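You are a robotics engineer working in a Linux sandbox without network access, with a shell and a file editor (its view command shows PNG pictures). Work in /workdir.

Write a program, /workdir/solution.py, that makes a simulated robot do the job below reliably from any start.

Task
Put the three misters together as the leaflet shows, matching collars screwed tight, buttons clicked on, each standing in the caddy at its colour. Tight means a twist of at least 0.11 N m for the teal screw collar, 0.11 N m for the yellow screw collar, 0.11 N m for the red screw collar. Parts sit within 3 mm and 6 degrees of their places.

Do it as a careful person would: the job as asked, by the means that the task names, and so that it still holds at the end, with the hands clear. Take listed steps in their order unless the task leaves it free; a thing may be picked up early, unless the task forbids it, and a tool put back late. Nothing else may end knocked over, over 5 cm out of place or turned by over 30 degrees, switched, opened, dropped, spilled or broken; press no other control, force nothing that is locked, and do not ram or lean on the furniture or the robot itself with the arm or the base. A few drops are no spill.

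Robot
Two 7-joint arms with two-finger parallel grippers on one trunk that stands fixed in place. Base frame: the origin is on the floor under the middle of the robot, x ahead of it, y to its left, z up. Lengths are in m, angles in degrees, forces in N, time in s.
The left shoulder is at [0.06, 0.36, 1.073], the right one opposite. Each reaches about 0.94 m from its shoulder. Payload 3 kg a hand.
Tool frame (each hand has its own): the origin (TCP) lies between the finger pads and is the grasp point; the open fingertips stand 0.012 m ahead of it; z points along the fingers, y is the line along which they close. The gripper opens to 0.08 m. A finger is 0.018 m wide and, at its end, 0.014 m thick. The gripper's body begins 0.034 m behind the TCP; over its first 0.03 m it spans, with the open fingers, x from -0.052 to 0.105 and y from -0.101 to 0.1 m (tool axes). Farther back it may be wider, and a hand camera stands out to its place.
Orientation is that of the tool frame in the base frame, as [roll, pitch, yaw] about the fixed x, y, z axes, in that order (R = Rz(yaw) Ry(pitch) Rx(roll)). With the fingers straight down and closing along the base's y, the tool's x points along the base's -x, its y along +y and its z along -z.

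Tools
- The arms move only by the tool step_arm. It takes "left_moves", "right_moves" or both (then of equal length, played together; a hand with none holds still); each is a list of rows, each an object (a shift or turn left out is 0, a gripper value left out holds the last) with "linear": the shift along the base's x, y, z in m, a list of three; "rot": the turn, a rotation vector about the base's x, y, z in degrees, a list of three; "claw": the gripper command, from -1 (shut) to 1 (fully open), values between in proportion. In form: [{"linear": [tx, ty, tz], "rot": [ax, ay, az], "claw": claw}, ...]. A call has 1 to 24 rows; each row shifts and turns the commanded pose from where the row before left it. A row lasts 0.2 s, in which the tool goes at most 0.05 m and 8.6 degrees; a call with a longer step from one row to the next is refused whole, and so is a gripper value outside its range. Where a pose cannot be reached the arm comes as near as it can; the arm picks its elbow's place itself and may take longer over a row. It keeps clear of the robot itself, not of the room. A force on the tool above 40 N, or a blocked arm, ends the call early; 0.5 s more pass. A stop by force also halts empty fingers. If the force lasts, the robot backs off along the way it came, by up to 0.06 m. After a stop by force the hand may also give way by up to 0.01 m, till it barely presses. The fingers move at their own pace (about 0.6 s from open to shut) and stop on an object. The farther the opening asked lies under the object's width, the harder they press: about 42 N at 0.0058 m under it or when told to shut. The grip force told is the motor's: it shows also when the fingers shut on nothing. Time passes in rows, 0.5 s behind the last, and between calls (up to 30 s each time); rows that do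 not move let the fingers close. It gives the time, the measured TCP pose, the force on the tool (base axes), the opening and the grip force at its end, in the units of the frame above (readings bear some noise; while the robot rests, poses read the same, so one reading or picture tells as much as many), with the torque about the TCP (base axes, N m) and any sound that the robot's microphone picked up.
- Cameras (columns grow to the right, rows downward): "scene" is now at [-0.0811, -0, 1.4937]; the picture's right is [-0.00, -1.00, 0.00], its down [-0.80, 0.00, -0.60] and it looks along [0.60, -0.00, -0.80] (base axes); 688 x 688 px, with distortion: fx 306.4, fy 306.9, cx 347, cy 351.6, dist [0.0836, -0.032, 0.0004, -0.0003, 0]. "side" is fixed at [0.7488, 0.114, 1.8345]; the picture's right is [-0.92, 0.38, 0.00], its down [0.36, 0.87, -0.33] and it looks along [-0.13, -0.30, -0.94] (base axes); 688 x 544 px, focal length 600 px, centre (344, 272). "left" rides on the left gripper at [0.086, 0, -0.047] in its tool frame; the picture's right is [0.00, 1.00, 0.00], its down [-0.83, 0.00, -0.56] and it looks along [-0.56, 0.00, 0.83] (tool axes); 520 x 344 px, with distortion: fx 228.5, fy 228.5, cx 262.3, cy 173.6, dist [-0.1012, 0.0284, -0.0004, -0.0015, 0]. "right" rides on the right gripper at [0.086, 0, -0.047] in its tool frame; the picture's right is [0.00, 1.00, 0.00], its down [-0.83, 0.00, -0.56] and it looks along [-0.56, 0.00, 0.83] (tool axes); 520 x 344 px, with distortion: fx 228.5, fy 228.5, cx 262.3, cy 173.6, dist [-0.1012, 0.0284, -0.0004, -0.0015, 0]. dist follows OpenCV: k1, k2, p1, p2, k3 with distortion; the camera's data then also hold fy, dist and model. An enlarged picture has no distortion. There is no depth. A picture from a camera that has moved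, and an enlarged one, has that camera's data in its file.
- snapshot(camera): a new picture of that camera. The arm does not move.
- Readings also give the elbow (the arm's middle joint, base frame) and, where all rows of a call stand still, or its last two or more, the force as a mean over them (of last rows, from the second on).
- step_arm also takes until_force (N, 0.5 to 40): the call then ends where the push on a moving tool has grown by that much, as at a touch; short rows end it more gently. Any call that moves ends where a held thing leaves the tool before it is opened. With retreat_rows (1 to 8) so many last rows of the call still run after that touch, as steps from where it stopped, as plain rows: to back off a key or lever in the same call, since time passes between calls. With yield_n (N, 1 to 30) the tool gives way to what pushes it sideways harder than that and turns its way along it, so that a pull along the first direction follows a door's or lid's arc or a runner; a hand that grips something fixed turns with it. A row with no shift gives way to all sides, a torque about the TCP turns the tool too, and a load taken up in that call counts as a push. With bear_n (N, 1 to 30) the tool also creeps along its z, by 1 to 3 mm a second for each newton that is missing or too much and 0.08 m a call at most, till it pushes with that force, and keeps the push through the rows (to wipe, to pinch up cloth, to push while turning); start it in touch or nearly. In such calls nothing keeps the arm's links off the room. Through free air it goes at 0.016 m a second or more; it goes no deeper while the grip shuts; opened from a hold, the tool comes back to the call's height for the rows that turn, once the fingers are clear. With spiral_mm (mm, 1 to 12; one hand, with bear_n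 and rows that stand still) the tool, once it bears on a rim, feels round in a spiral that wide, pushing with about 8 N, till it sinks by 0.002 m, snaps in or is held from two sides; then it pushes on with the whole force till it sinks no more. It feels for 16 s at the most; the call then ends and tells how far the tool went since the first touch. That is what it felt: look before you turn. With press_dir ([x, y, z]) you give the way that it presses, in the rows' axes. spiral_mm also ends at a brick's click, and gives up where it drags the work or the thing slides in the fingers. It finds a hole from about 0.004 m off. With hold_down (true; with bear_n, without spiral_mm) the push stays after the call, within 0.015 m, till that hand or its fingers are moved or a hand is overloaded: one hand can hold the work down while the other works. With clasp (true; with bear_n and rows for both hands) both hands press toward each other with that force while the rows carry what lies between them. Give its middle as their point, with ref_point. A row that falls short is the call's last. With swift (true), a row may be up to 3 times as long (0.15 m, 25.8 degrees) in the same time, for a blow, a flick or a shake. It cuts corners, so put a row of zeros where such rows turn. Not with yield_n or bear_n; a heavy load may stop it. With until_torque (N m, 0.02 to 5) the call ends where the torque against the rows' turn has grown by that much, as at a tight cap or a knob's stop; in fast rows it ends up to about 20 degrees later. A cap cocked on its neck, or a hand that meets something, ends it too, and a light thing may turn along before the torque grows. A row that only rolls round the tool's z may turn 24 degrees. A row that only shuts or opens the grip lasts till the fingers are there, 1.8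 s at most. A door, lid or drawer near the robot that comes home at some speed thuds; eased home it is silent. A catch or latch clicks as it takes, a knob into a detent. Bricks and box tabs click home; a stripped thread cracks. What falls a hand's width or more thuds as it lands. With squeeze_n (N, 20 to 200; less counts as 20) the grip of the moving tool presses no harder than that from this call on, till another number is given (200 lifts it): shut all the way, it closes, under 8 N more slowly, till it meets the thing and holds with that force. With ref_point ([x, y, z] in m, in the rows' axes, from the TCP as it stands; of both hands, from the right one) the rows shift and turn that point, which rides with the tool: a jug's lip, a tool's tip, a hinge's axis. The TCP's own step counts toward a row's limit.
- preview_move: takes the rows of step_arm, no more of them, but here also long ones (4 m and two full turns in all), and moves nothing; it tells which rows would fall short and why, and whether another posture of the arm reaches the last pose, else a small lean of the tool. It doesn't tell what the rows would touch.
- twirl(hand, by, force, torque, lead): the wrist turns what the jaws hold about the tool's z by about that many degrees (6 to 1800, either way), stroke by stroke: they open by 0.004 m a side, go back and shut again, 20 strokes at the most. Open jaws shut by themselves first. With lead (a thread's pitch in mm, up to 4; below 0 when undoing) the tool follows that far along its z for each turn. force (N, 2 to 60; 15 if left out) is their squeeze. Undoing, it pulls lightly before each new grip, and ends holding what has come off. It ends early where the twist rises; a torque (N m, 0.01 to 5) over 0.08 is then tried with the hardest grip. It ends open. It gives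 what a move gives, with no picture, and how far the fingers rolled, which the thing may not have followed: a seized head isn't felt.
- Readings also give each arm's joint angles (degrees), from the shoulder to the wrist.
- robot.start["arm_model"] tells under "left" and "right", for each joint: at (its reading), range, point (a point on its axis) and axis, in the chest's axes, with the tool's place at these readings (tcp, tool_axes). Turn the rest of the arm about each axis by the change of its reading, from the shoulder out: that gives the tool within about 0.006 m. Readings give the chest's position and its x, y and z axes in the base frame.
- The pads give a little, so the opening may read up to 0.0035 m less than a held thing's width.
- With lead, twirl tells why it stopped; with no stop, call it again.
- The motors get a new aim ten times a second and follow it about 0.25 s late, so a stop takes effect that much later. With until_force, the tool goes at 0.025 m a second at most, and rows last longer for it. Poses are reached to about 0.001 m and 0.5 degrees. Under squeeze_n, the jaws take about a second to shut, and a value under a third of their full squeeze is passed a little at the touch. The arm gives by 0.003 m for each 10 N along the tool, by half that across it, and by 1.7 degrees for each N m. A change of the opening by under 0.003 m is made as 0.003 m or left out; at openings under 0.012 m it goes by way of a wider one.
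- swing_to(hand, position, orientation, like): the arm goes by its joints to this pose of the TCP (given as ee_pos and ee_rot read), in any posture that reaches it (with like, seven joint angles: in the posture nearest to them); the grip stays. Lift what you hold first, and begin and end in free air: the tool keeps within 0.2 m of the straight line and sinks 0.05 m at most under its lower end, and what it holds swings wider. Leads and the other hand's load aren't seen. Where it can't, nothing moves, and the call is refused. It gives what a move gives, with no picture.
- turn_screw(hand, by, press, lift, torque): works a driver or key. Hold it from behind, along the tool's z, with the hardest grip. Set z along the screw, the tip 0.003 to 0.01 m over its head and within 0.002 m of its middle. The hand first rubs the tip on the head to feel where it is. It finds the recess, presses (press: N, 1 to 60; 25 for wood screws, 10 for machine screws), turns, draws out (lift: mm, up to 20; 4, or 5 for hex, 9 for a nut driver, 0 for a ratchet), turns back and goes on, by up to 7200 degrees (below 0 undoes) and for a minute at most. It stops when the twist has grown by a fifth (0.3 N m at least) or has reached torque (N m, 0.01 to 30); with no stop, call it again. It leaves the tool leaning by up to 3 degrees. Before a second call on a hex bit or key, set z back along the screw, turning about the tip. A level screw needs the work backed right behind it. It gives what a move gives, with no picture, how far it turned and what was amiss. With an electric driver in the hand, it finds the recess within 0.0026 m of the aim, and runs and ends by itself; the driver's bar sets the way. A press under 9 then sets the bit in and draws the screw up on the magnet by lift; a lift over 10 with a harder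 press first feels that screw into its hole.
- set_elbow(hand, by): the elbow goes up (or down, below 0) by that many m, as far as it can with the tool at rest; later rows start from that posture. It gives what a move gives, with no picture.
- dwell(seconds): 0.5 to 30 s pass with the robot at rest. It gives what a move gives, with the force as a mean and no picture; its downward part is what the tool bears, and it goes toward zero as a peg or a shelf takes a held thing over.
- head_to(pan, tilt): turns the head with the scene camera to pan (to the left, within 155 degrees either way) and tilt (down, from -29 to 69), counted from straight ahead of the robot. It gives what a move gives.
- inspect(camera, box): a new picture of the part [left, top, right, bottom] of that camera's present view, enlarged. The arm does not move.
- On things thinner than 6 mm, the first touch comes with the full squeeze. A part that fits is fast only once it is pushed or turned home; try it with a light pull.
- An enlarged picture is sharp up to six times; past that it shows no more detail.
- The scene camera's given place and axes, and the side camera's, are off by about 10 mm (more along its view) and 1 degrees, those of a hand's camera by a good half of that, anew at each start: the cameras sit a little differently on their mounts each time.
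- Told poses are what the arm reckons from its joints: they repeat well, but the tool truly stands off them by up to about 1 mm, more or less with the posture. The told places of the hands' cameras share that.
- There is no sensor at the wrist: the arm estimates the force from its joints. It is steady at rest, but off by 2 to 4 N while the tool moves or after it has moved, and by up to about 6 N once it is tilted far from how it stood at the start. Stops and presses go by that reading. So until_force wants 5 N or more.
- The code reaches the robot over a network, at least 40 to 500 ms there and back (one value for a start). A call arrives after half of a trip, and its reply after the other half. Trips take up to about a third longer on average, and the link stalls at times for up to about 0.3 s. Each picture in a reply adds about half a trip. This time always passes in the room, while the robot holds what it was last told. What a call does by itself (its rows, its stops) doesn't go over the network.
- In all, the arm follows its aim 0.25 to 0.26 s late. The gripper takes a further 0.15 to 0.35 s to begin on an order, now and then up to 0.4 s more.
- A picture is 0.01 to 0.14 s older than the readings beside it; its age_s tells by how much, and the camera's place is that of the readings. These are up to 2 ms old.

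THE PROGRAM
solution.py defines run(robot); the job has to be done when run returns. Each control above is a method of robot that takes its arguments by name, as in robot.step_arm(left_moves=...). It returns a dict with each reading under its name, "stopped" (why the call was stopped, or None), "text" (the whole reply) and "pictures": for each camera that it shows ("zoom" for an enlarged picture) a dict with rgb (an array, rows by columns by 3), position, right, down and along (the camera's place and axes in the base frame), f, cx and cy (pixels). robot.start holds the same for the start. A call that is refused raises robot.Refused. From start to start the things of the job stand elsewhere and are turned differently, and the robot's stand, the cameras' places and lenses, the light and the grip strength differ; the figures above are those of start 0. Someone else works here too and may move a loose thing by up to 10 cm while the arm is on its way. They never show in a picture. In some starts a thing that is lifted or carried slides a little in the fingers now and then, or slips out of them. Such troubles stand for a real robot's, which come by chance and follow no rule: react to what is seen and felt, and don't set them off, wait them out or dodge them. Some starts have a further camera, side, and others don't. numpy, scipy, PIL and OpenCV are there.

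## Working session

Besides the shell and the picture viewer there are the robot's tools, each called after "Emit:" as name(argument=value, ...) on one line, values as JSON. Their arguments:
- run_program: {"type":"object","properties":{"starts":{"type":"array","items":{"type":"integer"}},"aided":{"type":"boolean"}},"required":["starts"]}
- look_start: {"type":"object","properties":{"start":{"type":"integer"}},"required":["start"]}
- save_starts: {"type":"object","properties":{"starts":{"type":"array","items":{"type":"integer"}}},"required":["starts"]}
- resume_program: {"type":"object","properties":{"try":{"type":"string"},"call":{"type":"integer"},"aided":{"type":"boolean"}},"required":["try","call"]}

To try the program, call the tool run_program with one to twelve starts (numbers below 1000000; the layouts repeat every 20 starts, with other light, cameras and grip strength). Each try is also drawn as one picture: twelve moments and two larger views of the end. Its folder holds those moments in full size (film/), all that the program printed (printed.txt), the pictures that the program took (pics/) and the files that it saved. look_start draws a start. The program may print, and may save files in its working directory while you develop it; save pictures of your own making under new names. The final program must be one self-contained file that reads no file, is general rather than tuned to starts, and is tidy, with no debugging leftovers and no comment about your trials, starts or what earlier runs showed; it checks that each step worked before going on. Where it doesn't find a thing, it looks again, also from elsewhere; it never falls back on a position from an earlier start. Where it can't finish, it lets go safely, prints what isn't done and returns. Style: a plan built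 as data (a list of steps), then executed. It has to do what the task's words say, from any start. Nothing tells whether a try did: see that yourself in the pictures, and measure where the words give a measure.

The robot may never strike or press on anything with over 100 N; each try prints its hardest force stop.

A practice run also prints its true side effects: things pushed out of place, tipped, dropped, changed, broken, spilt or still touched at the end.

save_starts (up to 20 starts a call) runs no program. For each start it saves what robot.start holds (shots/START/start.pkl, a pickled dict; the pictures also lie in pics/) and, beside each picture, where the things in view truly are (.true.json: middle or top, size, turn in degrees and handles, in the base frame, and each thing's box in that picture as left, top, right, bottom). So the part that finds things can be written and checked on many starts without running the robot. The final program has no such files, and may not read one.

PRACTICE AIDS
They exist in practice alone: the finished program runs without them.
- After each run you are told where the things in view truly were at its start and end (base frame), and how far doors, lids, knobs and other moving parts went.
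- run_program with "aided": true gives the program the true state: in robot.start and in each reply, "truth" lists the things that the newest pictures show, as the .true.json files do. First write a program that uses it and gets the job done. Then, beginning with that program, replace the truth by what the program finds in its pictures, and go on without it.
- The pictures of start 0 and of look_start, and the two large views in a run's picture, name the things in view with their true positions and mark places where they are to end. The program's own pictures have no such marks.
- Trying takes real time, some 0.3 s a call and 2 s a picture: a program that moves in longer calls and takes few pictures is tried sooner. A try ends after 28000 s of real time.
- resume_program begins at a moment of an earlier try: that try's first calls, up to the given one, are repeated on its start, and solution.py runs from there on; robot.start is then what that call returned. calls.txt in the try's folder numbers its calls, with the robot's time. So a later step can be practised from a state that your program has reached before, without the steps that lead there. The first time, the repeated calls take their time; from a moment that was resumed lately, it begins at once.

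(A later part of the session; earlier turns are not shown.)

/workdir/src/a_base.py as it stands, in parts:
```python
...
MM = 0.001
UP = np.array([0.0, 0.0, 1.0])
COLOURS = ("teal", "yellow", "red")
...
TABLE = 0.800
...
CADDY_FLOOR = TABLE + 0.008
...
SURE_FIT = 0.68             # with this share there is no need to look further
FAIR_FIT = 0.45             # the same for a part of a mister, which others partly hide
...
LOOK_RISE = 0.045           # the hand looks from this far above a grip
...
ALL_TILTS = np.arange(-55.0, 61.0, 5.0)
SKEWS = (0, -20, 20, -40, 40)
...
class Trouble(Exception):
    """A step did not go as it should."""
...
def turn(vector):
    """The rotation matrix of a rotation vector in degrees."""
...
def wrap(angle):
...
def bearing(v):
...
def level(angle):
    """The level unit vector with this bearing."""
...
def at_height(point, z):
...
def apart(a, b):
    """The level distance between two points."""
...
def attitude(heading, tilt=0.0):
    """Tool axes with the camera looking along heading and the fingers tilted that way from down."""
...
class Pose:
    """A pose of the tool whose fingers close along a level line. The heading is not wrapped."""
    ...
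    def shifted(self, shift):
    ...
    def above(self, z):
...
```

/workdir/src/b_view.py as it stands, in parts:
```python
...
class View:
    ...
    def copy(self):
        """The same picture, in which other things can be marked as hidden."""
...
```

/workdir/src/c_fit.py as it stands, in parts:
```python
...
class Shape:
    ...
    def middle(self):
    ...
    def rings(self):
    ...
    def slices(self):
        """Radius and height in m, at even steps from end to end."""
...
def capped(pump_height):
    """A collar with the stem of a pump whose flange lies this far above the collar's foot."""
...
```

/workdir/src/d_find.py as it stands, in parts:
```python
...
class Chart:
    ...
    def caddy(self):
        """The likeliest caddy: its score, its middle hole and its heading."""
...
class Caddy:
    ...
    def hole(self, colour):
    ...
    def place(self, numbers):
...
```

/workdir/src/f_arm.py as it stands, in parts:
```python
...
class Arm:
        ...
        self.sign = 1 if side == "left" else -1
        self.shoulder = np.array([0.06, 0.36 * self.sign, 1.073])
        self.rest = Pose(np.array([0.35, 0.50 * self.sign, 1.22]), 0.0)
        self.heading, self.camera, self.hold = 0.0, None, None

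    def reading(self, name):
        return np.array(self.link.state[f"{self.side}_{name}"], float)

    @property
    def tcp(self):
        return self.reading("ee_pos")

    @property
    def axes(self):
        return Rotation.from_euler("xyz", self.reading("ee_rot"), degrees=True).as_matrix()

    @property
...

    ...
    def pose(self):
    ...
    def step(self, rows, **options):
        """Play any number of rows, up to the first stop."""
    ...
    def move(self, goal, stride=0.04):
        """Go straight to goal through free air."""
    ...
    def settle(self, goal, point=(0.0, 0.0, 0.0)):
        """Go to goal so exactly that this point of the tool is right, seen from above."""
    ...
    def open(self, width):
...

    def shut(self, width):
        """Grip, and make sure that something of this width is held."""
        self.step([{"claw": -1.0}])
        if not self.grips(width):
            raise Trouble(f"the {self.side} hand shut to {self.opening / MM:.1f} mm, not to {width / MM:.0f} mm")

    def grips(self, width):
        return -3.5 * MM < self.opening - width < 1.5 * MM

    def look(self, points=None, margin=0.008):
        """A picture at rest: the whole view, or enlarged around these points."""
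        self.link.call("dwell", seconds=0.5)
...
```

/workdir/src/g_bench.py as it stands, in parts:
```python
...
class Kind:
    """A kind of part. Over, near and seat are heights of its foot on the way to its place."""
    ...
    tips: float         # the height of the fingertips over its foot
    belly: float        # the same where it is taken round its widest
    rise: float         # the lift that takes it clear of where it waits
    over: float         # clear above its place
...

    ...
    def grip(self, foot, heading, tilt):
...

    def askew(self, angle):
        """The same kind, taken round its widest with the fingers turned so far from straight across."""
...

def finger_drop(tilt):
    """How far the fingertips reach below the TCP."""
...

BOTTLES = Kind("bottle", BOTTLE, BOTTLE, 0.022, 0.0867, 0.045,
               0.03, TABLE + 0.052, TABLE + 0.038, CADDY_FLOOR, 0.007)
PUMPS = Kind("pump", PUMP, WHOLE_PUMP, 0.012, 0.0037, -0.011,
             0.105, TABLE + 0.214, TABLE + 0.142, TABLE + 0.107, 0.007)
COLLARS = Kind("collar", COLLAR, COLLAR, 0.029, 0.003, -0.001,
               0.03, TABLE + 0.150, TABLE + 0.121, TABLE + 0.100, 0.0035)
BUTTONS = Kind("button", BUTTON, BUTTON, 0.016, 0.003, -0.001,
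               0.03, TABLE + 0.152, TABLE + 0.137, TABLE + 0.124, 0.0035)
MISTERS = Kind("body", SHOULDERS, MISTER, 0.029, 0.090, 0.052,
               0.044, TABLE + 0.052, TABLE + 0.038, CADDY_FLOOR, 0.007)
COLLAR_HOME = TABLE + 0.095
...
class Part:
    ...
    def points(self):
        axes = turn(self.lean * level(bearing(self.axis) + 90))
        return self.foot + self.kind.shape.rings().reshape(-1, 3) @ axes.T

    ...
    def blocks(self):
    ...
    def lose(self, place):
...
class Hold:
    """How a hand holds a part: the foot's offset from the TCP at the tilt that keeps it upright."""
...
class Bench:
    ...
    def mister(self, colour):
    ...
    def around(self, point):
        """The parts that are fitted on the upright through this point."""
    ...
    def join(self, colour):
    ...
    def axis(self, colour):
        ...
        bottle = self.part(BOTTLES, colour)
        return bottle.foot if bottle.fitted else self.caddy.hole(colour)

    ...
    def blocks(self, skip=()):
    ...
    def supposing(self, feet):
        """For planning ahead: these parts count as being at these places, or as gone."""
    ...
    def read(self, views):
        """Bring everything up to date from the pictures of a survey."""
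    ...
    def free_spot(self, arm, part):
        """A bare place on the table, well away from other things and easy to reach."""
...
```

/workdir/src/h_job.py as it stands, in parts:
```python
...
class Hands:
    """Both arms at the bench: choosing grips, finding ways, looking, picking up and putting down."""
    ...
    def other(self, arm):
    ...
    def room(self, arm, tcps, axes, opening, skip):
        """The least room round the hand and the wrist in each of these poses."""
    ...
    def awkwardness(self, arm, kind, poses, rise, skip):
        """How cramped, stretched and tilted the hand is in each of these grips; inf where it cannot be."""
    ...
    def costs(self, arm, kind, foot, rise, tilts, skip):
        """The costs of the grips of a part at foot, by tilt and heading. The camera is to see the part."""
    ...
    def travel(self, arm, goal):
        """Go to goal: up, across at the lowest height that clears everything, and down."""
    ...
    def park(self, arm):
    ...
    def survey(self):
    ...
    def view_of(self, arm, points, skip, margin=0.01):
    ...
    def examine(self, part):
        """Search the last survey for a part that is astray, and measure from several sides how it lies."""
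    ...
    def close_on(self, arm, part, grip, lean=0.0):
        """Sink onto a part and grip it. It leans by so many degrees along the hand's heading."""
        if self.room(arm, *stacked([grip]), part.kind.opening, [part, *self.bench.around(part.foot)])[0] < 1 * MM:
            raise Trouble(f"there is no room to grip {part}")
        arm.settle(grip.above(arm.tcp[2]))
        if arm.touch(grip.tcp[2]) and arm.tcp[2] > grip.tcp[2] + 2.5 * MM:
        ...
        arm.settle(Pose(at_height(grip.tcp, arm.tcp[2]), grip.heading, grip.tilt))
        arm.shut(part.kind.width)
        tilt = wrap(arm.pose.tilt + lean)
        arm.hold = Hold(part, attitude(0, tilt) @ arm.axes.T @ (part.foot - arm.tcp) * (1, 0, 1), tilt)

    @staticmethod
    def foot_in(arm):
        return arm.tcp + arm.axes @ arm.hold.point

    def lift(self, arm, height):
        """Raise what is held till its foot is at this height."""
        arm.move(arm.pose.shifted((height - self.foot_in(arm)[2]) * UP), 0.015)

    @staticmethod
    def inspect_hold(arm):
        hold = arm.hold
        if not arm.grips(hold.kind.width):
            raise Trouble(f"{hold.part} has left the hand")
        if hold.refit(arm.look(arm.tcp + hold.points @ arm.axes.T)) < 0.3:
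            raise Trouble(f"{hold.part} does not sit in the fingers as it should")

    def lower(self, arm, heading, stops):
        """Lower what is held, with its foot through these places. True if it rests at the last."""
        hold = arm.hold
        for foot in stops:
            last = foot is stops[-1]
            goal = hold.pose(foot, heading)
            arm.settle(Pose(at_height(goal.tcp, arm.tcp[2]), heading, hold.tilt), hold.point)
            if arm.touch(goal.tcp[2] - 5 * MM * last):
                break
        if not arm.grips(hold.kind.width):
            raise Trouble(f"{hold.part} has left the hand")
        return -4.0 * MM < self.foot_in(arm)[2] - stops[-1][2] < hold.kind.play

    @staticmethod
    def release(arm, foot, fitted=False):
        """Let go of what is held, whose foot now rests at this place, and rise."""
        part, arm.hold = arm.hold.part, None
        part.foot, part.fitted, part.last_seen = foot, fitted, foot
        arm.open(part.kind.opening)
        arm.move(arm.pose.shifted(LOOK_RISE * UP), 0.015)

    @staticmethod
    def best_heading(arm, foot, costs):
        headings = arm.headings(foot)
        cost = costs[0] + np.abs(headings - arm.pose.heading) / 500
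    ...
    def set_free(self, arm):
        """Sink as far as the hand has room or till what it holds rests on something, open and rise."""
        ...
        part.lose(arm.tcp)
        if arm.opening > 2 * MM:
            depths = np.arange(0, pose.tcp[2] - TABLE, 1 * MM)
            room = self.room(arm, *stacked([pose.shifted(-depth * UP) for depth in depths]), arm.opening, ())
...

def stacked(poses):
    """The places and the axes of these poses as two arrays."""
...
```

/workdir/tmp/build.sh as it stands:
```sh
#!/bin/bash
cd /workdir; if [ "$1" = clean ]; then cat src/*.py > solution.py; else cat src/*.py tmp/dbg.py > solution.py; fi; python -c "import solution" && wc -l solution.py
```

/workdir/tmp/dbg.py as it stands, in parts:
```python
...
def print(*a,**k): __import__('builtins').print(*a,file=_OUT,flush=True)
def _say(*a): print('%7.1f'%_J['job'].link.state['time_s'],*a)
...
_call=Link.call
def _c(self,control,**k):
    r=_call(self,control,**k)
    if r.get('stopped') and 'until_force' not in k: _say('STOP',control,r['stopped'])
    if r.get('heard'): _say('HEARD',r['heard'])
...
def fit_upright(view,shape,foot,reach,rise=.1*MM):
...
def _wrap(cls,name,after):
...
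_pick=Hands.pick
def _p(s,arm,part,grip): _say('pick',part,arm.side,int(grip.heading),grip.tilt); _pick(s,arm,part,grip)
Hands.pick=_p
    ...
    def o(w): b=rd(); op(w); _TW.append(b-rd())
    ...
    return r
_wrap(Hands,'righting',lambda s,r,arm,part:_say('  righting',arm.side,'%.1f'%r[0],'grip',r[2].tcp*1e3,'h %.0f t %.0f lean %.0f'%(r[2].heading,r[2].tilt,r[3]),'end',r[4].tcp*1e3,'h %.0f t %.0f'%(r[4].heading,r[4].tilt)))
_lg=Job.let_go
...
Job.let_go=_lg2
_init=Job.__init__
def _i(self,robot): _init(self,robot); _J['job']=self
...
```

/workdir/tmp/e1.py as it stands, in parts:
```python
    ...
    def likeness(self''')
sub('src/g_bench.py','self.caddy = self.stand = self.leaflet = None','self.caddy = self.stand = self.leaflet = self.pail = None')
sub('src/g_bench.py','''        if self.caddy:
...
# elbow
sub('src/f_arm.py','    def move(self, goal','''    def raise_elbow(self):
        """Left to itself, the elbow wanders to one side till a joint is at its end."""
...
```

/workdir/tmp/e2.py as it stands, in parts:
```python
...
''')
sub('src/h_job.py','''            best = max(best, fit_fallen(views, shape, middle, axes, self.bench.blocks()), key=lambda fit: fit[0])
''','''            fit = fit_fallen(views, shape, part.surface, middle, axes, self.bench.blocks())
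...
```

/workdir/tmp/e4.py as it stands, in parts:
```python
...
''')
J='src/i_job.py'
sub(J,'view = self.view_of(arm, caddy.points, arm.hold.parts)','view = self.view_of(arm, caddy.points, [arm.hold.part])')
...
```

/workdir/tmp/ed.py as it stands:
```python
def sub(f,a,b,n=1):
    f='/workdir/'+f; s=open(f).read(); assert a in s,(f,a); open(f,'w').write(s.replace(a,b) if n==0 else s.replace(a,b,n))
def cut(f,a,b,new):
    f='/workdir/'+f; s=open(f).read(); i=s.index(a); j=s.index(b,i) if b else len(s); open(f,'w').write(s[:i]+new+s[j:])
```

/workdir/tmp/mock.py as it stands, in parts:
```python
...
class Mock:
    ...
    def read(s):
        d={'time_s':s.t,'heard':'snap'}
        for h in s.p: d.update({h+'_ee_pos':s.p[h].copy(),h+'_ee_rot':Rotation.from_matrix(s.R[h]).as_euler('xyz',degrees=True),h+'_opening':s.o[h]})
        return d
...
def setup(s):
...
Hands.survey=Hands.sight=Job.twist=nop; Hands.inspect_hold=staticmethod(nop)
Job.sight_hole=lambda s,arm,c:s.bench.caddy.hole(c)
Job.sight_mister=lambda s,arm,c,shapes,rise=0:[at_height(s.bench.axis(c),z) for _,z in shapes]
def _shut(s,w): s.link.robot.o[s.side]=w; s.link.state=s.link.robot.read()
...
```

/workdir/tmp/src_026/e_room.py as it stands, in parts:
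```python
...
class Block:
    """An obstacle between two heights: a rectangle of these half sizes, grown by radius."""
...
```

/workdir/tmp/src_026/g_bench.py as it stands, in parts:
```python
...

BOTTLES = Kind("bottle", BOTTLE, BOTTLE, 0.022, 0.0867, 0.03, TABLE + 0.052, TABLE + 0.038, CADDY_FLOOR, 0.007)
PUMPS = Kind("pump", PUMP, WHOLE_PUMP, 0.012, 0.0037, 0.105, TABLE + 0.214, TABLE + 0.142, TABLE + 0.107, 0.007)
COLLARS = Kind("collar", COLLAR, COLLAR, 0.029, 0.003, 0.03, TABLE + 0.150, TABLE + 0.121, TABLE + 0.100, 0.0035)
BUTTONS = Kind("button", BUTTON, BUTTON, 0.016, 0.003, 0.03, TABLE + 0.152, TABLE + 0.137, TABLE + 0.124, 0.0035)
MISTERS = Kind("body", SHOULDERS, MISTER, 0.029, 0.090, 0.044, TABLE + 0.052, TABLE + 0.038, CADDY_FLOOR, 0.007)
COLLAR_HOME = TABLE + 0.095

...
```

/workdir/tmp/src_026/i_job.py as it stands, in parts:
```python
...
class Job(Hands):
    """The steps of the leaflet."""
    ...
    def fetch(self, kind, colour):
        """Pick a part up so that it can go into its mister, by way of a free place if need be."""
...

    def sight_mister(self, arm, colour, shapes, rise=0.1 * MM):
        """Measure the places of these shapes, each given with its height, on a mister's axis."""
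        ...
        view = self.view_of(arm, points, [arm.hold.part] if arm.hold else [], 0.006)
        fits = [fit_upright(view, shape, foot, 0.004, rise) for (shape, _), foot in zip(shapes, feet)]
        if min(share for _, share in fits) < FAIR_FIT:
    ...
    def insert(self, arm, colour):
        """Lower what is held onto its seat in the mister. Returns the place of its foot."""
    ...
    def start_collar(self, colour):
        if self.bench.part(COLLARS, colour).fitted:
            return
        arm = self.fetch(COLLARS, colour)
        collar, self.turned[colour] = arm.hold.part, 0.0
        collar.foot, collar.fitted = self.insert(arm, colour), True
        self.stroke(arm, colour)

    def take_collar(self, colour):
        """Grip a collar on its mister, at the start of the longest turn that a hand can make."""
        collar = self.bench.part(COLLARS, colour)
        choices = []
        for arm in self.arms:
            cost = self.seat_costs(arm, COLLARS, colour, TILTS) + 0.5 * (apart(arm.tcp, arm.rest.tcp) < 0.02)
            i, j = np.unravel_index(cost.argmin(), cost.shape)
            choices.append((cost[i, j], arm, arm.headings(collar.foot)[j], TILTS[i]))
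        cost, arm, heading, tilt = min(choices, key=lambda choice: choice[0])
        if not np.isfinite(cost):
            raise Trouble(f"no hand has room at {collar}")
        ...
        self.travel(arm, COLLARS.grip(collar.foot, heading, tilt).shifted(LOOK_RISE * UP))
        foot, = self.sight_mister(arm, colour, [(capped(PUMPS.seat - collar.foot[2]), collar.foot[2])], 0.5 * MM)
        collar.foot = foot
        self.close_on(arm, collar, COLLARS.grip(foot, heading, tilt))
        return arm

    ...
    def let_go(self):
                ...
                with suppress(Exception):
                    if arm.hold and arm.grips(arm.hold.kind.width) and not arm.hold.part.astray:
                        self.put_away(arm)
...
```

```bash
cd /workdir; cat > tmp/e3.py <<'EOF'
import sys; sys.path.insert(0,'tmp')
from ed import *
cut('src/h_job.py','    @staticmethod\n    def crosswise','def stacked(','''    @staticmethod
    def crosswise(arm, part, kind, skew):
        """Grips across the axis of a fallen part: the pose, the part's lean along its heading, a cost."""
        headings, points = arm.headings(part.foot), part.points
        ways = [(bearing(part.axis) + skew + 180 * k, part.lean * (-1) ** k) for k in range(-3, 4)]
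        if part.lean > 170:
            ways = [(heading, 180.0) for heading in headings[::2] if not skew]
        for heading, lean in ways:
            for tilt in ALL_TILTS[1:] - lean % 5 if headings.min() <= heading <= headings.max() else ():
                tcp = part.foot + (kind.tips + finger_drop(min(abs(wrap(tilt + lean)), 90))) * part.axis
                if ((points - tcp) @ attitude(heading, tilt))[:, 2].min() > -0.032:
                    for height in np.arange(0, 0.015 if lean == 180 else 0.011, 2 * MM):
                        yield Pose(tcp + height * UP, heading, tilt), lean, 300 * height + abs(skew) / 8

    def rescues(self, arm, part):
        """Good ways for this arm to take up a fallen part and to set it down better.

        A part goes upright onto a free place. A small one may be left leaning, to fall onto its
        foot or to be turned further next time. A pump cannot stand, so it goes into its bottle,
        or else it is laid down where it is easier to take.
        """
        bench, usual = self.bench, part.kind
        goals = [(bench.free_spot(arm, part), 90 * (usual is PUMPS))]
        goals += [(at_height(bench.axis(part.colour), usual.seat), 0)] * (usual is PUMPS)
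        leavings = [self.costs(arm, usual, foot, usual.rise, ALL_TILTS, [part, *bench.around(foot)])
                    for foot, _ in goals]
        for kind, skew in [(usual, 0), *((usual.askew(skew), skew) for skew in SKEWS)]:
            grips = list(self.crosswise(arm, part, kind, skew))
            if not grips:
                continue
            poses, leans, extra = zip(*grips)
            taking = self.awkwardness(arm, kind, poses, 0.08, [part, *bench.around(part.foot)]) + extra
            slant = np.abs(wrap(np.add([pose.tilt for pose in poses], leans)[:, None] - ALL_TILTS))
            for (foot, lean), leaving in zip(goals, leavings):
                cost = taking[:, None] + leaving.min(1) + (kind is not usual)
                if usual is not PUMPS:
                    cost = cost + 20 * kind.whole.length * slant
                elif lean:
                    cost = cost + 15 + np.abs(slant - lean) / 10
                else:
                    cost = np.where(slant + abs(skew) < 1, cost, np.inf)
                i, j = np.unravel_index(cost.argmin(), cost.shape)
                heading = arm.headings(foot)[leaving[j].argmin()]
                end = kind.grip(foot + (kind.rise + 0.01) * UP, heading, ALL_TILTS[j])
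                yield Rescue(cost[i, j], arm, kind, poses[i], leans[i], end, usual is PUMPS and not lean)

    def stand_up(self, part):
        way = min((way for arm in self.arms for way in self.rescues(arm, part)), key=lambda way: way.cost)
        if not np.isfinite(way.cost):
            raise Trouble(f"no hand has room to take {part} where it has fallen")
        arm, end = way.arm, way.end
        self.park(self.other(arm))
        arm.open(way.kind.opening)
        self.travel(arm, way.grip.shifted(LOOK_RISE * UP))
        self.close_on(arm, part, way.grip, way.lean)
        arm.move(arm.pose.shifted(part.kind.rise * (part.axis if part.lean < 45 else UP)), 0.015)
        if way.into_bottle:
            over = at_height(self.bench.axis(part.colour), PUMPS.over)
            self.travel(arm, arm.hold.pose(over, end.heading))
            self.inspect_hold(arm)
            arm.settle(arm.hold.pose(over, end.heading), arm.hold.point)
        else:
            self.travel(arm, end)
        self.set_free(arm)

    def recover(self, part):
        """Find a part that is astray, and turn it till it is seen to stand upright."""
        for _ in range(5):
            self.examine(part)
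            if part.lean < 5:
                part.foot, part.axis, part.astray = at_height(part.foot, max(part.foot[2], TABLE)), UP, False
                part.fitted = part.kind is COLLARS and apart(part.foot, self.bench.axis(part.colour)) < 6 * MM
                return
            self.stand_up(part)
            self.survey()
        raise Trouble(f"{part} does not stand up")


@dataclass
class Rescue:
    """A way to take up a fallen part, which leans so much along the hand's heading, and where to end."""
    cost: float
    arm: Arm
    kind: Kind
    grip: Pose
    lean: float
    end: Pose
    into_bottle: bool


''')
cut('src/h_job.py','        if self.room(arm, *stacked([grip]), part.kind.opening','        arm.settle(grip.above','''        if self.room(arm, *stacked([grip]), arm.opening, [part, *self.bench.around(part.foot)])[0] < 0.5 * MM:
            raise Trouble(f"there is no room to grip {part}")
''')
sub('src/h_job.py','''        arm.shut(part.kind.width)
        tilt = wrap(arm.pose.tilt + lean)
        arm.hold = Hold(part, attitude(0, tilt) @ arm.axes.T @ (part.foot - arm.tcp) * (1, 0, 1), tilt)
''','''        arm.shut(None if part.astray else part.kind.width)
        tilt = wrap(arm.pose.tilt + lean)
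        arm.hold = Hold(part, attitude(0, tilt) @ arm.axes.T @ (part.foot - arm.tcp) * (1, 0, 1), tilt)
''')
cut('src/f_arm.py','    def shut(self','    def look(','''    def shut(self, width):
        """Grip, and make sure that something of this width is held."""
        self.step([{"claw": -1.0}])
        if not self.grips(width):
            raise Trouble(f"the {self.side} hand shut to {self.opening / MM:.1f} mm")

    def grips(self, width):
        """Whether the fingers are on something of this width, or with None on anything."""
        return self.opening > 2 * MM if width is None else -3.5 * MM < self.opening - width < 1.5 * MM

''')
sub('src/g_bench.py','''    @property
    def lean(self):''','''    @property
    def width(self):
        """What the fingers should find; a fallen part may be taken anywhere."""
        return None if self.astray else self.kind.width

    @property
    def lean(self):''')
sub('src/h_job.py','arm.shut(None if part.astray else part.kind.width)','arm.shut(part.width)')
sub('src/h_job.py','arm.grips(hold.kind.width)','arm.grips(hold.part.width)',0)
sub('src/i_job.py','arm.grips(arm.hold.kind.width)','arm.grips(arm.hold.part.width)')
sub('src/h_job.py','''        if arm.opening > 2 * MM:
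            depths''','''        if arm.grips(None):
            depths''')
sub('src/h_job.py','''        arm.open(part.kind.opening)
        arm.move(arm.pose.above(min''','''        arm.open(max(part.kind.opening, arm.opening + 0.012))
        arm.move(arm.pose.above(min''')
sub('src/g_bench.py','return self.foot + self.kind.shape.rings().reshape(-1, 3) @ axes.T','''shape = self.kind.whole if self.lean else self.kind.shape
        return self.foot + shape.rings().reshape(-1, 3) @ axes.T''')
# collars
sub('src/i_job.py','''        if self.bench.part(COLLARS, colour).fitted:
            return
        arm = self.fetch(COLLARS, colour)
        collar, self.turned[colour] = arm.hold.part, 0.0
''','''        collar = self.bench.part(COLLARS, colour)
        if collar.foot is None:
            self.recover(collar)
        if collar.fitted:
            return
        arm = self.fetch(COLLARS, colour)
        self.turned[colour] = 0.0
''')
sub('src/i_job.py','''        foot, = self.sight_mister(arm, colour, [(capped(PUMPS.seat - collar.foot[2]), collar.foot[2])], 0.5 * MM)
        collar.foot = foot
        self.close_on(arm, collar, COLLARS.grip(foot, heading, tilt))
''','''        self.sight_collar(arm, collar)
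        self.close_on(arm, collar, COLLARS.grip(collar.foot, heading, tilt))
''')
sub('src/i_job.py','''    def take_collar(self''','''    def sight_collar(self, arm, collar):
        """Measure a collar on its mister. It may not be as far down its thread as it was felt to be."""
        axis, best = self.bench.axis(collar.colour), (None, FAIR_FIT)
        view = self.view_of(arm, at_height(axis, collar.foot[2]) + CAPPED.rings(), [], 0.006)
        for z in (collar.foot[2], *np.arange(COLLAR_HOME, PUMPS.seat + 3 * MM, 2.4 * MM)):
            fit = fit_upright(view, capped(PUMPS.seat - z), at_height(axis, z), 0.004, 0.5 * MM)
            best = max(best, fit, key=lambda fit: fit[1])
            if best[1] > SURE_FIT:
                break
        collar.foot = best[0]
        if collar.foot is None:
            collar.lose(axis)
            raise Trouble(f"{collar} is not on its thread")

    def take_collar(self''')
sub('src/i_job.py','''        collar = self.bench.part(COLLARS, colour)
        for _ in range(20):''','''        collar = self.bench.part(COLLARS, colour)
        self.start_collar(colour)
        for _ in range(20):''')
sub('src/i_job.py','def sight_mister(self, arm, colour, shapes, rise=0.1 * MM):','def sight_mister(self, arm, colour, shapes):')
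sub('src/i_job.py','fit_upright(view, shape, foot, 0.004, rise)','fit_upright(view, shape, foot, 0.004)')
# dev hooks
cut('tmp/dbg.py',"_wrap(Hands,'righting'","_lg=Job",'''_res=Hands.rescues
def _rs(s,arm,part):
    W=list(_res(s,arm,part))
    for r in sorted(W,key=lambda r:r.cost)[:1]: _say('  rescue',arm.side,'%.1f'%r.cost,'open %.0f tips %.0f'%(r.kind.opening*1e3,r.kind.tips*1e3),'grip',r.grip.tcp*1e3,'h %.0f t %.0f lean %.0f'%(r.grip.heading,r.grip.tilt,r.lean),'end',r.end.tcp*1e3,'h %.0f t %.0f'%(r.end.heading,r.end.tilt),r.into_bottle)
    return W
Hands.rescues=_rs
''')
sub('tmp/dbg.py',"def _p(s,arm,part,grip): _say('pick',part,arm.side,int(grip.heading),grip.tilt);","def _p(s,arm,part,grip): _say('pick',part,*((arm.side,int(grip.heading),grip.tilt) if arm else ()));")
sub('tmp/dbg.py',"    r=_call(self,control,**k)\n","    j0=self.state.get(k.get('hand','left')+'_joint angles'); r=_call(self,control,**k)\n    if control=='set_elbow': _say('  elbow',k['hand'],np.array(j0).astype(int),np.array(r[k['hand']+'_joint angles']).astype(int))\n")
sub('tmp/dbg.py',"    _lg(s)\n","    for a in s.arms: _say('  joints',a.side,a.reading('joint angles').astype(int),a.tcp*1e3,'h %.0f t %.0f'%(a.pose.heading,a.pose.tilt))\n    _lg(s)\n")
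sub('tmp/brief.sh','|paint|','|paint|elbow|')
sub('tmp/mock.py',"h+'_opening':s.o[h]}","h+'_opening':s.o[h],h+'_joint angles':[0]*7}")
sub('tmp/mock.py',"Job.sight_hole=","Job.sight_collar=nop\nJob.sight_hole=")
EOF
python tmp/e3.py; tmp/build.sh; grep -n "CAPPED" runs/026_start5[0-3]/log.txt | awk '{print $5}' | sort -n | awk '{a[NR]=$1} END{print a[1],a[int(NR*.05)],a[int(NR*.1)],a[int(NR*.25)],a[int(NR*.5)],NR}'
cat > tmp/mock2.py <<'EOF'
# feasibility of rescues for random lying parts, with the kinematic mock
import sys; sys.argv,ARGS=sys.argv[:1]+['-1'],sys.argv[1:]
src=open('tmp/mock.py').read().split('_init=Job.__init__')[0]; exec(src)
Arm.shut=lambda s,w:_shut(s,w or .02)
KN={'bottle':BOTTLES,'pump':PUMPS,'collar':COLLARS,'button':BUTTONS,'body':MISTERS}
from collections import Counter
N=Counter()
for s in [int(a) for a in ARGS[1:]]:
    cad,st,lf,feet,bare,cams,T=setup(s); rng=np.random.default_rng(s)
    for name in ARGS[0].split(','):
      for rep in range(2):
        kind=KN[name]; m=Mock(); j=Job(m); b=j.bench; b.caddy,b.stand,b.leaflet,(b.bare,b.elbow_room)=cad,st,lf,bare
        lp=[t for n in T if 'loop' in n for t in T[n]][0]['centre']; b.pail=Block(at_height(lp,TABLE)+[.057,.066,0],TABLE+.13,.093)
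        for k,p in b.parts.items(): p.foot=feet[k[0].name,k[1]]
        for a in j.arms: a.camera=cams[a.side]; m.p[a.side]=a.rest.tcp.copy()
        j.link.state=m.read(); col=COLOURS[rng.integers(3)]; order=['bottle','pump','collar','body','button']
        part=b.part(kind,col); origin=part.foot if name!='body' else np.array([.55,0,.8])
        for (k,c),p in b.parts.items():
            if p is not part and (order.index(k.name),COLOURS.index(c))<(order.index(name),COLOURS.index(col)) or (name=='body' and k is COLLARS and c==col):
                p.foot,p.fitted=at_height(cad.hole(c),k.seat),True
        if name=='body': b.join(col)
        part.lose(origin); sh=kind.whole
        while 1:
            mid=at_height(origin+rng.uniform()*(cad.hole(col)-origin)+rng.normal(0,.035,3),0); lean=rng.choice({'pump':[84,84,116],'collar':[90,180],'button':[90,180]}.get(name,[90]))
            part.axis=turn(lean*level(rng.uniform(0,360)))@UP; part.foot=mid-part.axis*sh.middle[2]; part.foot[2]+=TABLE-part.points[:,2].min()
            pts=np.vstack([part.foot+z*part.axis+r*np.array([[1,0,0],[-1,0,0],[0,1,0],[0,-1,0]]) for r,z in sh.slices()])
            if min(bl.gap(pts,0).min() for bl in b.blocks([part]))>0.0005: break
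        t0=time.time(); W=[w for a in j.arms for w in j.rescues(a,part)]; w=min(W,key=lambda w:w.cost); t1=time.time()
        res='ok'
        try: j.stand_up(part)
        except Trouble as e: res=str(e)[:40]
        slant=abs(wrap(w.grip.tilt+w.lean-w.end.tilt)); N[name,res[:14],'' if res!='ok' else 'up' if slant<30 else 'part']+=1
        print(s,name,lean,'%.1f'%w.cost,w.arm.side[0],'open %.0f'%(w.kind.opening*1e3),'t %.0f→%.0f slant %.0f'%(w.grip.tilt,w.end.tilt,slant),w.into_bottle,res,'%.0fs'%(t1-t0),flush=True)
print(sorted(N.items()))
EOF
(timeout 550 python tmp/mock2.py bottle,pump,collar,button,body 0 2 4 6 > tmp/m2a.txt 2>&1 &  timeout 550 python tmp/mock2.py bottle,pump,collar,button,body 9 12 15 17 > tmp/m2b.txt 2>&1; wait); cat tmp/m2a.txt tmp/m2b.txt
```

```text
2234 solution.py
0.36 0.36 0.43 0.51 0.70 23
0 bottle 90 7.0 r open 33 t 35→-55 slant 0 False ok 3s
0 bottle 90 16.7 r open 78 t -30→60 slant 0 False ok 3s
0 pump 116 inf r open 23 t -51→-55 slant 120 False no hand has room to take the teal mister 4s
0 pump 116 inf r open 23 t -51→-55 slant 120 False no hand has room to take the teal mister 4s
0 collar 180 46.2 r open 40 t 25→-45 slant 110 False ok 37s
0 collar 90 18.5 r open 40 t -20→30 slant 40 False ok 5s
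0 button 180 39.8 r open 27 t -50→30 slant 100 False ok 36s
0 button 180 41.8 r open 27 t 30→-45 slant 105 False ok 34s
0 body 90 24.2 r open 78 t -25→60 slant 5 False ok 2s
0 body 90 4.5 r open 40 t -40→50 slant 0 False ok 2s
2 bottle 90 4.5 r open 33 t -50→40 slant 0 False ok 2s
2 bottle 90 5.1 r open 33 t -30→60 slant 0 False ok 2s
2 pump 84 16.8 r open 23 t -6→0 slant 90 False ok 4s
2 pump 84 inf r open 23 t -54→-55 slant 85 False no hand has room to take the teal mister 4s
2 collar 90 23.2 r open 40 t 0→30 slant 60 False ok 4s
2 collar 180 42.1 r open 40 t -50→30 slant 100 False ok 14s
2 button 90 11.7 r open 27 t 30→-45 slant 15 False ok 3s
2 button 180 45.5 r open 27 t 30→-45 slant 105 False ok 19s
2 body 90 inf r open 40 t -5→-55 slant 40 False no hand has room to take the teal mister 2s
2 body 90 inf r open 40 t -5→-55 slant 40 False no hand has room to take the red mister' 1s
4 bottle 90 31.2 l open 78 t 30→-55 slant 5 False ok 2s
4 bottle 90 4.6 l open 33 t -50→40 slant 0 False ok 2s
4 pump 116 20.2 r open 32 t 21→-5 slant 90 False ok 3s
4 pump 84 inf r open 23 t -21→-55 slant 50 False no hand has room to take the red mister' 4s
4 collar 180 42.1 r open 40 t -50→30 slant 100 False ok 20s
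4 collar 90 19.8 l open 40 t 0→-45 slant 45 False ok 6s
4 button 90 18.3 r open 27 t -20→30 slant 40 False ok 4s
4 button 90 27.2 r open 33 t -10→30 slant 50 False ok 5s
4 body 90 4.5 r open 40 t -50→40 slant 0 False ok 2s
4 body 90 8.1 r open 40 t 35→-55 slant 0 False ok 2s
6 bottle 90 6.6 r open 51 t -35→55 slant 0 False ok 2s
6 bottle 90 16.8 r open 60 t -30→60 slant 0 False ok 3s
6 pump 116 18.9 l open 32 t 11→-15 slant 90 False ok 4s
6 pump 84 inf r open 23 t -21→-55 slant 50 False no hand has room to take the yellow mist 4s
9 bottle 90 9.3 l open 33 t -30→60 slant 0 False ok 3s
9 bottle 90 5.3 r open 33 t -30→60 slant 0 False ok 3s
9 pump 84 inf r open 23 t -21→-55 slant 50 False no hand has room to take the teal mister 5s
9 pump 116 26.7 l open 32 t -51→-25 slant 90 False ok 4s
9 collar 90 13.2 l open 45 t -50→30 slant 10 False ok 6s
9 collar 180 42.1 r open 40 t -50→30 slant 100 False ok 32s
9 button 180 40.0 l open 27 t -50→30 slant 100 False ok 36s
9 button 180 42.4 r open 27 t -50→30 slant 100 False ok 34s
9 body 90 13.4 r open 78 t -35→55 slant 0 False ok 3s
9 body 90 inf r open 40 t -5→-55 slant 40 False no hand has room to take the yellow mist 3s
12 bottle 90 4.6 r open 33 t -30→60 slant 0 False ok 2s
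12 bottle 90 4.5 l open 33 t -50→40 slant 0 False ok 2s
12 pump 116 22.5 l open 32 t 26→0 slant 90 False ok 4s
12 pump 84 6.0 r open 23 t -29→55 slant 0 True ok 4s
12 collar 180 44.3 r open 40 t 30→-45 slant 105 False ok 25s
12 collar 90 16.2 r open 45 t -40→30 slant 20 False ok 4s
12 button 90 inf r open 27 t -50→-55 slant 95 False no hand has room to take the teal mister 7s
12 button 90 11.7 l open 27 t 30→-45 slant 15 False ok 6s
12 body 90 66.1 r open 78 t -10→60 slant 20 False ok 2s
12 body 90 35.3 l open 51 t -20→60 slant 10 False ok 1s
15 bottle 90 15.0 r open 33 t -30→60 slant 0 False ok 3s
15 bottle 90 39.7 r open 51 t -15→60 slant 15 False ok 3s
15 pump 84 28.0 l open 42 t 6→0 slant 90 False ok 5s
15 pump 84 inf r open 23 t -21→-55 slant 50 False no hand has room to take the red mister' 5s
15 collar 180 44.1 l open 40 t 30→-45 slant 105 False ok 29s
15 collar 180 43.5 r open 40 t 30→-45 slant 105 False ok 28s
```

```bash
cd /workdir; cat > tmp/e4.py <<'EOF'
import sys; sys.path.insert(0,'tmp')
from ed import *
sub('src/g_bench.py','    belly: float        # the same where it is taken round its widest\n','')
cut('src/g_bench.py','    def askew(','def finger_drop','''    def other_grips(self):
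        """This kind as it is when taken at other places along it, straight across or askew, with that skew."""
        radii, heights = np.array(self.whole.profile).T * MM
        for z in np.linspace(heights[0] + 0.008, heights[-1] - 0.008, int(self.whole.length / 0.028) + 1):
            stout = 2 * np.interp(z + np.arange(-16, 18) * MM, heights, radii).max()
            for skew in SKEWS:
                c, s, _ = np.abs(level(skew))
                width = np.clip((stout + 0.018 * s) / c, 0.008, np.hypot(stout, self.whole.length))
                yield replace(self, width=width, tips=z - 0.009), skew


''')
cut('src/g_bench.py','BOTTLES = Kind(','COLLAR_HOME','''BOTTLES = Kind("bottle", BOTTLE, BOTTLE, 0.022, 0.0867, 0.03, TABLE + 0.052, TABLE + 0.038, CADDY_FLOOR, 0.007)
PUMPS = Kind("pump", PUMP, WHOLE_PUMP, 0.012, 0.0037, 0.105, TABLE + 0.214, TABLE + 0.142, TABLE + 0.107, 0.007)
COLLARS = Kind("collar", COLLAR, COLLAR, 0.029, 0.003, 0.03, TABLE + 0.150, TABLE + 0.121, TABLE + 0.100, 0.0035)
BUTTONS = Kind("button", BUTTON, BUTTON, 0.016, 0.003, 0.03, TABLE + 0.152, TABLE + 0.137, TABLE + 0.124, 0.0035)
MISTERS = Kind("body", SHOULDERS, MISTER, 0.029, 0.090, 0.044, TABLE + 0.052, TABLE + 0.038, CADDY_FLOOR, 0.007)
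''')
sub('src/f_arm.py','self.opening > 2 * MM if width is None','self.opening > 0.6 * MM if width is None')
sub('src/g_bench.py','''    @property
    def points(self):
        axes = turn(self.lean''','''    @property
    def middle(self):
        return self.foot + self.kind.whole.middle[2] * self.axis

    @property
    def points(self):
        axes = turn(self.lean''')
cut('src/h_job.py','    @staticmethod\n    def crosswise','    def recover(','''    @staticmethod
    def crosswise(arm, part, kind, skew):
        """Grips across the axis of a fallen part: the pose, the part's lean along its heading, a cost."""
        headings, points = arm.headings(part.foot), part.points
        ways = [(bearing(part.axis) + skew + 180 * k, part.lean * (-1) ** k) for k in range(-3, 4)]
        if part.lean > 170:
            ways = [(heading, 180.0) for heading in headings[::2] if kind is part.kind]
        for heading, lean in ways:
            for tilt in ALL_TILTS[1:] - lean % 5 if headings.min() <= heading <= headings.max() else ():
                tcp = part.foot + (kind.tips + finger_drop(min(abs(wrap(tilt + lean)), 90))) * part.axis
                if ((points - tcp) @ attitude(heading, tilt))[:, 2].min() < -0.032:
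                    continue
                for height in max(TABLE + finger_drop(tilt) - tcp[2], -1.2 * MM) + np.array([1.2, 2.7, 6]) * MM:
                    if height * abs(level(lean)[1]) < finger_drop(tilt) - 1 * MM:
                        yield Pose(tcp + height * UP, heading, tilt), lean, 300 * height + abs(skew) / 8

    def rescues(self, arm, part):
        """Good ways for this arm to take up a fallen part and to set it down better.

        At best it goes upright onto a free place, or a pump, which cannot stand, into its bottle.
        Else it is laid down where it is easier to take.
        """
        bench, usual = self.bench, part.kind
        spot = bench.free_spot(arm, part)
        home = at_height(bench.axis(part.colour), usual.seat) if usual is PUMPS else spot
        room_home, room_spot = (self.costs(arm, usual, foot, usual.rise, ALL_TILTS, [part, *bench.around(foot)])
                                for foot in (home, spot))
        for kind, skew in [(usual, 0), *usual.other_grips()]:
            grips = list(self.crosswise(arm, part, kind, skew))
            if not grips:
                continue
            poses, leans, extra = zip(*grips)
            taking = self.awkwardness(arm, kind, poses, 0.08, [part, *bench.around(part.foot)]) + extra
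            taking += (kind is not usual) * (1 + 50 * abs(kind.tips - usual.tips))
            slant = np.abs(wrap(np.add([pose.tilt for pose in poses], leans)[:, None] - ALL_TILTS))
            upright = 20 * usual.whole.length * slant
            if usual is PUMPS:
                upright[(slant + abs(skew) > 1) | (kind.tips < -0.03)] = np.inf
            for foot, leaving, price in ((home, room_home, upright), (spot, room_spot, 15 + np.abs(slant - 90) / 10)):
                cost = taking[:, None] + leaving.min(1) + price
                i, j = np.unravel_index(cost.argmin(), cost.shape)
                end = Pose(foot, arm.headings(foot)[leaving[j].argmin()], ALL_TILTS[j])
                yield Rescue(cost[i, j], arm, kind.opening, poses[i], leans[i], end)

    def stand_up(self, part):
        way = min((way for arm in self.arms for way in self.rescues(arm, part)), key=lambda way: way.cost)
        if not np.isfinite(way.cost):
            raise Trouble(f"no hand has room to take {part} where it has fallen")
        arm, end = way.arm, way.end
        self.park(self.other(arm))
        arm.open(way.opening)
        self.travel(arm, way.grip.shifted(LOOK_RISE * UP))
        self.close_on(arm, part, way.grip, way.lean)
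        arm.move(arm.pose.shifted(part.kind.rise * (part.axis if part.lean < 45 else UP)), 0.015)
        if end.tcp[2] > TABLE:
            over = at_height(end.tcp, part.kind.over)
            self.travel(arm, arm.hold.pose(over, end.heading))
            self.inspect_hold(arm)
            arm.settle(arm.hold.pose(over, end.heading), arm.hold.point)
        else:
            load = arm.hold.points @ end.axes.T
            self.travel(arm, end.shifted(0.04 * UP - at_height(load.max(0) + load.min(0), 2 * load[:, 2].min()) / 2))
        self.set_free(arm)

''')
cut('src/h_job.py','@dataclass\nclass Rescue','def stacked','''@dataclass
class Rescue:
    """A way to take up a fallen part, which leans so much along the hand's heading.

    The end is the place that the part goes to, with the hand's heading and tilt there.
    """
    cost: float
    arm: Arm
    opening: float
    grip: Pose
    lean: float
    end: Pose


''')
sub('src/g_bench.py','''    @property
    def middle(self):
        return self.foot + self.kind.whole.middle[2] * self.axis

''','')
sub('tmp/dbg.py',"'open %.0f tips %.0f'%(r.kind.opening*1e3,r.kind.tips*1e3)","'open %.0f at %.0f'%(r.opening*1e3,(r.grip.tcp-part.foot)@part.axis*1e3)")
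sub('tmp/dbg.py',",r.into_bottle)",")")
sub('tmp/mock2.py',"'open %.0f'%(w.kind.opening*1e3)","'open %.0f at %.0f'%(w.opening*1e3,(w.grip.tcp-foot0)@axis0*1e3)")
sub('tmp/mock2.py',"w.into_bottle,res","alt,res")
sub('tmp/mock2.py',"        res='ok'\n","""        res='ok'; foot0,axis0=part.foot,part.axis; alt=''
        if w.cost==np.inf:
            with b.supposing({p:None for p in b.known if p is not part and (p.fitted or p.kind is not PUMPS)}): alt='cleared %.1f'%min(w.cost for a in j.arms for w in j.rescues(a,part))
""")
EOF
python tmp/e4.py; tmp/build.sh
(timeout 570 python tmp/mock2.py pump,body,bottle 0 2 4 6 8 10 > tmp/m2a.txt 2>&1 &  timeout 570 python tmp/mock2.py pump,body,bottle 9 12 15 17 19 1 > tmp/m2b.txt 2>&1; wait); cat tmp/m2a.txt tmp/m2b.txt
```

```text
2232 solution.py
0 pump 116 24.7 l open 54 at -10 t 26→0 slant 90  ok 6s
0 pump 116 20.9 r open 19 at -58 t -1→25 slant 90  ok 7s
0 body 90 9.6 l open 48 at 120 t -35→55 slant 0  ok 6s
0 body 90 19.5 r open 78 at 66 t -30→60 slant 0  ok 5s
0 bottle 90 4.5 r open 33 at 101 t -40→50 slant 0  ok 6s
0 bottle 90 7.7 r open 33 at 100 t -30→60 slant 0  ok 6s
2 pump 116 24.7 l open 54 at -9 t -21→5 slant 90  ok 5s
Traceback (most recent call last):
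  File "/workdir/tmp/mock2.py", line 31, in <module>
    with b.supposing({p:None for p in b.known if p is not part and (p.fitted or p.kind is not PUMPS)}): alt='cleared %.1f'%min(w.cost for a in j.arms for w in j.rescues(a,part))
                                                                                                                           ~~~^^^^^^^^^^^^^^^^^^^^^^^^^^^^^^^^^^^^^^^^^^^^^^^^^^^
  File "/workdir/tmp/mock2.py", line 31, in <genexpr>
    with b.supposing({p:None for p in b.known if p is not part and (p.fitted or p.kind is not PUMPS)}): alt='cleared %.1f'%min(w.cost for a in j.arms for w in j.rescues(a,part))
                                                                                                                                                               ~~~~~~~~~^^^^^^^^
  File "<string>", line 1648, in rescues
  File "<string>", line 93, in at_height
TypeError: 'NoneType' object is not subscriptable
Traceback (most recent call last):
  File "/workdir/tmp/mock2.py", line 31, in <module>
    with b.supposing({p:None for p in b.known if p is not part and (p.fitted or p.kind is not PUMPS)}): alt='cleared %.1f'%min(w.cost for a in j.arms for w in j.rescues(a,part))
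                                                                                                                           ~~~^^^^^^^^^^^^^^^^^^^^^^^^^^^^^^^^^^^^^^^^^^^^^^^^^^^
  File "/workdir/tmp/mock2.py", line 31, in <genexpr>
    with b.supposing({p:None for p in b.known if p is not part and (p.fitted or p.kind is not PUMPS)}): alt='cleared %.1f'%min(w.cost for a in j.arms for w in j.rescues(a,part))
                                                                                                                                                               ~~~~~~~~~^^^^^^^^
  File "<string>", line 1648, in rescues
  File "<string>", line 93, in at_height
TypeError: 'NoneType' object is not subscriptable
```

```bash
cd /workdir; python - <<'EOF'
import sys; sys.path.insert(0,'tmp')
from ed import *
sub('src/g_bench.py','return bottle.foot if bottle.fitted else self.caddy.hole(colour)','return bottle.foot if bottle in self.mister(colour) else self.caddy.hole(colour)')
EOF
(timeout 570 python tmp/mock2.py pump,body,bottle 0 2 4 6 8 10 > tmp/m2a.txt 2>&1 &  timeout 570 python tmp/mock2.py pump,body,bottle 9 12 15 17 19 1 > tmp/m2b.txt 2>&1; wait); cat tmp/m2a.txt tmp/m2b.txt
```

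```text
0 pump 116 24.7 l open 54 at -10 t 26→0 slant 90  ok 7s
0 pump 116 20.9 r open 19 at -58 t -1→25 slant 90  ok 9s
0 body 90 9.6 l open 48 at 120 t -35→55 slant 0  ok 7s
0 body 90 19.5 r open 78 at 66 t -30→60 slant 0  ok 6s
0 bottle 90 4.5 r open 33 at 101 t -40→50 slant 0  ok 6s
0 bottle 90 7.7 r open 33 at 100 t -30→60 slant 0  ok 6s
2 pump 116 24.7 l open 54 at -9 t -21→5 slant 90  ok 6s
2 pump 116 inf r open 23 at 9 t 11→-55 slant 50 cleared 22.0 no hand has room to take the teal mister 5s
2 body 90 29.5 l open 78 at 8 t 30→30 slant 90  the left arm has no clear way to [0.63 0 6s
2 body 90 15.5 r open 40 at 99 t -0→0 slant 90  the right arm has no clear way to [ 0.76 4s
2 bottle 90 8.0 r open 51 at 69 t -40→50 slant 0  ok 4s
2 bottle 90 22.1 r open 76 at 91 t 0→0 slant 90  ok 5s
4 pump 116 24.3 l open 40 at -10 t -26→0 slant 90  ok 7s
4 pump 84 inf r open 23 at 19 t -54→-55 slant 85 cleared inf no hand has room to take the yellow mist 7s
4 body 90 24.1 l open 78 at 61 t -5→-5 slant 90  ok 6s
4 body 90 4.5 r open 40 at 104 t -35→55 slant 0  ok 5s
4 bottle 90 7.5 l open 33 at 100 t -30→60 slant 0  ok 5s
4 bottle 90 15.9 r open 33 at 95 t 5→5 slant 90  ok 5s
6 pump 116 28.3 l open 54 at -9 t -36→-10 slant 90  ok 7s
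6 pump 84 27.6 r open 54 at -5 t 9→15 slant 90  ok 7s
6 body 90 19.8 l open 48 at 116 t 5→5 slant 90  the left arm has no clear way to [0.5  0 6s
6 body 90 inf r open 40 at 99 t -5→-55 slant 40 cleared 18.4 no hand has room to take the yellow mist 7s
6 bottle 90 14.9 r open 60 at 68 t -30→60 slant 0  ok 7s
6 bottle 90 12.0 r open 60 at 68 t -30→60 slant 0  ok 7s
8 pump 116 24.6 l open 54 at -9 t 16→-10 slant 90  ok 7s
8 pump 84 26.3 r open 21 at -57 t 6→0 slant 90  ok 5s
8 body 90 20.5 r open 51 at 35 t 5→5 slant 90  ok 7s
8 body 90 6.3 r open 40 at 121 t -50→40 slant 0  ok 5s
8 bottle 90 5.4 r open 33 at 100 t -30→60 slant 0  ok 6s
8 bottle 90 20.5 r open 51 at 35 t 0→0 slant 90  ok 7s
10 pump 84 inf r open 23 at 19 t -54→-55 slant 85 cleared inf no hand has room to take the red mister' 7s
10 pump 84 30.9 l open 40 at 22 t -39→-45 slant 90  ok 6s
10 body 90 23.2 r open 60 at 8 t 0→0 slant 90  ok 6s
10 body 90 23.7 r open 60 at 88 t 0→0 slant 90  ok 6s
10 bottle 90 5.2 l open 33 at 100 t -30→60 slant 0  ok 6s
10 bottle 90 17.2 r open 50 at 91 t -5→-5 slant 90  ok 6s
[(('body', 'no hand has ro', ''), 1), (('body', 'ok', 'part'), 4), (('body', 'ok', 'up'), 4), (('body', 'the left arm h', ''), 2), (('body', 'the right arm ', ''), 1), (('bottle', 'ok', 'part'), 4), (('bottle', 'ok', 'up'), 8), (('pump', 'no hand has ro', ''), 3), (('pump', 'ok', 'part'), 9)]
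9 pump 84 inf r open 23 at 19 t -54→-55 slant 85 cleared inf no hand has room to take the yellow mist 6s
9 pump 116 inf r open 23 at 9 t 11→-55 slant 50 cleared 22.0 no hand has room to take the red mister' 7s
9 body 90 4.9 r open 40 at 104 t -30→60 slant 0  ok 6s
9 body 90 inf r open 40 at 99 t -5→-55 slant 40 cleared inf no hand has room to take the yellow mist 6s
9 bottle 90 4.5 r open 33 at 101 t -35→55 slant 0  ok 8s
9 bottle 90 7.0 r open 33 at 100 t -30→60 slant 0  ok 6s
12 pump 116 30.2 l open 30 at -83 t -19→-45 slant 90  ok 6s
12 pump 116 24.6 l open 54 at -10 t 26→0 slant 90  ok 7s
12 body 90 20.5 r open 51 at 35 t 5→5 slant 90  ok 6s
12 body 90 20.8 r open 51 at 8 t -0→0 slant 90  ok 5s
12 bottle 90 10.8 r open 76 at 97 t -50→40 slant 0  ok 6s
12 bottle 90 23.4 r open 60 at 8 t 0→0 slant 90  ok 6s
15 pump 84 23.7 l open 32 at 18 t -4→-10 slant 90  ok 6s
15 pump 116 inf r open 23 at 12 t -51→-55 slant 120 cleared inf no hand has room to take the red mister' 8s
15 body 90 15.5 r open 40 at 99 t 0→0 slant 90  ok 6s
15 body 90 10.1 r open 51 at 66 t -30→60 slant 0  ok 5s
15 bottle 90 19.6 r open 51 at 35 t 0→0 slant 90  ok 6s
15 bottle 90 4.5 l open 33 at 102 t -50→40 slant 0  ok 6s
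17 pump 116 inf r open 23 at 12 t -51→-55 slant 120 cleared 26.3 no hand has room to take the red mister' 7s
17 pump 84 inf r open 23 at 13 t -21→-55 slant 50 cleared inf no hand has room to take the yellow mist 7s
17 body 90 inf r open 40 at 99 t -5→-55 slant 40 cleared 28.5 no hand has room to take the red mister' 6s
17 body 90 15.1 l open 40 at 99 t 0→0 slant 90  the left arm has no clear way to [0.64 0 6s
17 bottle 90 8.1 l open 33 at 100 t -30→60 slant 0  ok 5s
17 bottle 90 13.0 r open 51 at 69 t -35→55 slant 0  ok 5s
19 pump 84 21.3 l open 22 at -32 t 6→0 slant 90  ok 6s
19 pump 84 16.5 l open 23 at 14 t 1→-5 slant 90  ok 8s
19 body 90 18.9 r open 51 at 61 t 5→5 slant 90  ok 6s
19 body 90 23.1 l open 60 at 8 t -0→0 slant 90  the left arm has no clear way to [0.47 0 6s
19 bottle 90 15.7 r open 33 at 96 t 0→0 slant 90  ok 7s
19 bottle 90 10.3 r open 51 at 68 t -30→60 slant 0  ok 7s
1 pump 84 21.1 r open 32 at -8 t 16→10 slant 90  ok 8s
1 pump 116 19.1 l open 32 at -10 t 26→0 slant 90  ok 8s
1 body 90 4.7 r open 40 at 104 t -35→55 slant 0  ok 5s
1 body 90 19.5 r open 51 at 35 t 0→0 slant 90  ok 7s
1 bottle 90 18.2 r open 33 at 96 t -5→-5 slant 90  ok 5s
1 bottle 90 21.8 r open 60 at 35 t 0→0 slant 90  ok 5s
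[(('body', 'no hand has ro', ''), 2), (('body', 'ok', 'part'), 5), (('body', 'ok', 'up'), 3), (('body', 'the left arm h', ''), 2), (('bottle', 'ok', 'part'), 5), (('bottle', 'ok', 'up'), 7), (('pump', 'no hand has ro', ''), 5), (('pump', 'ok', 'part'), 7)]
```

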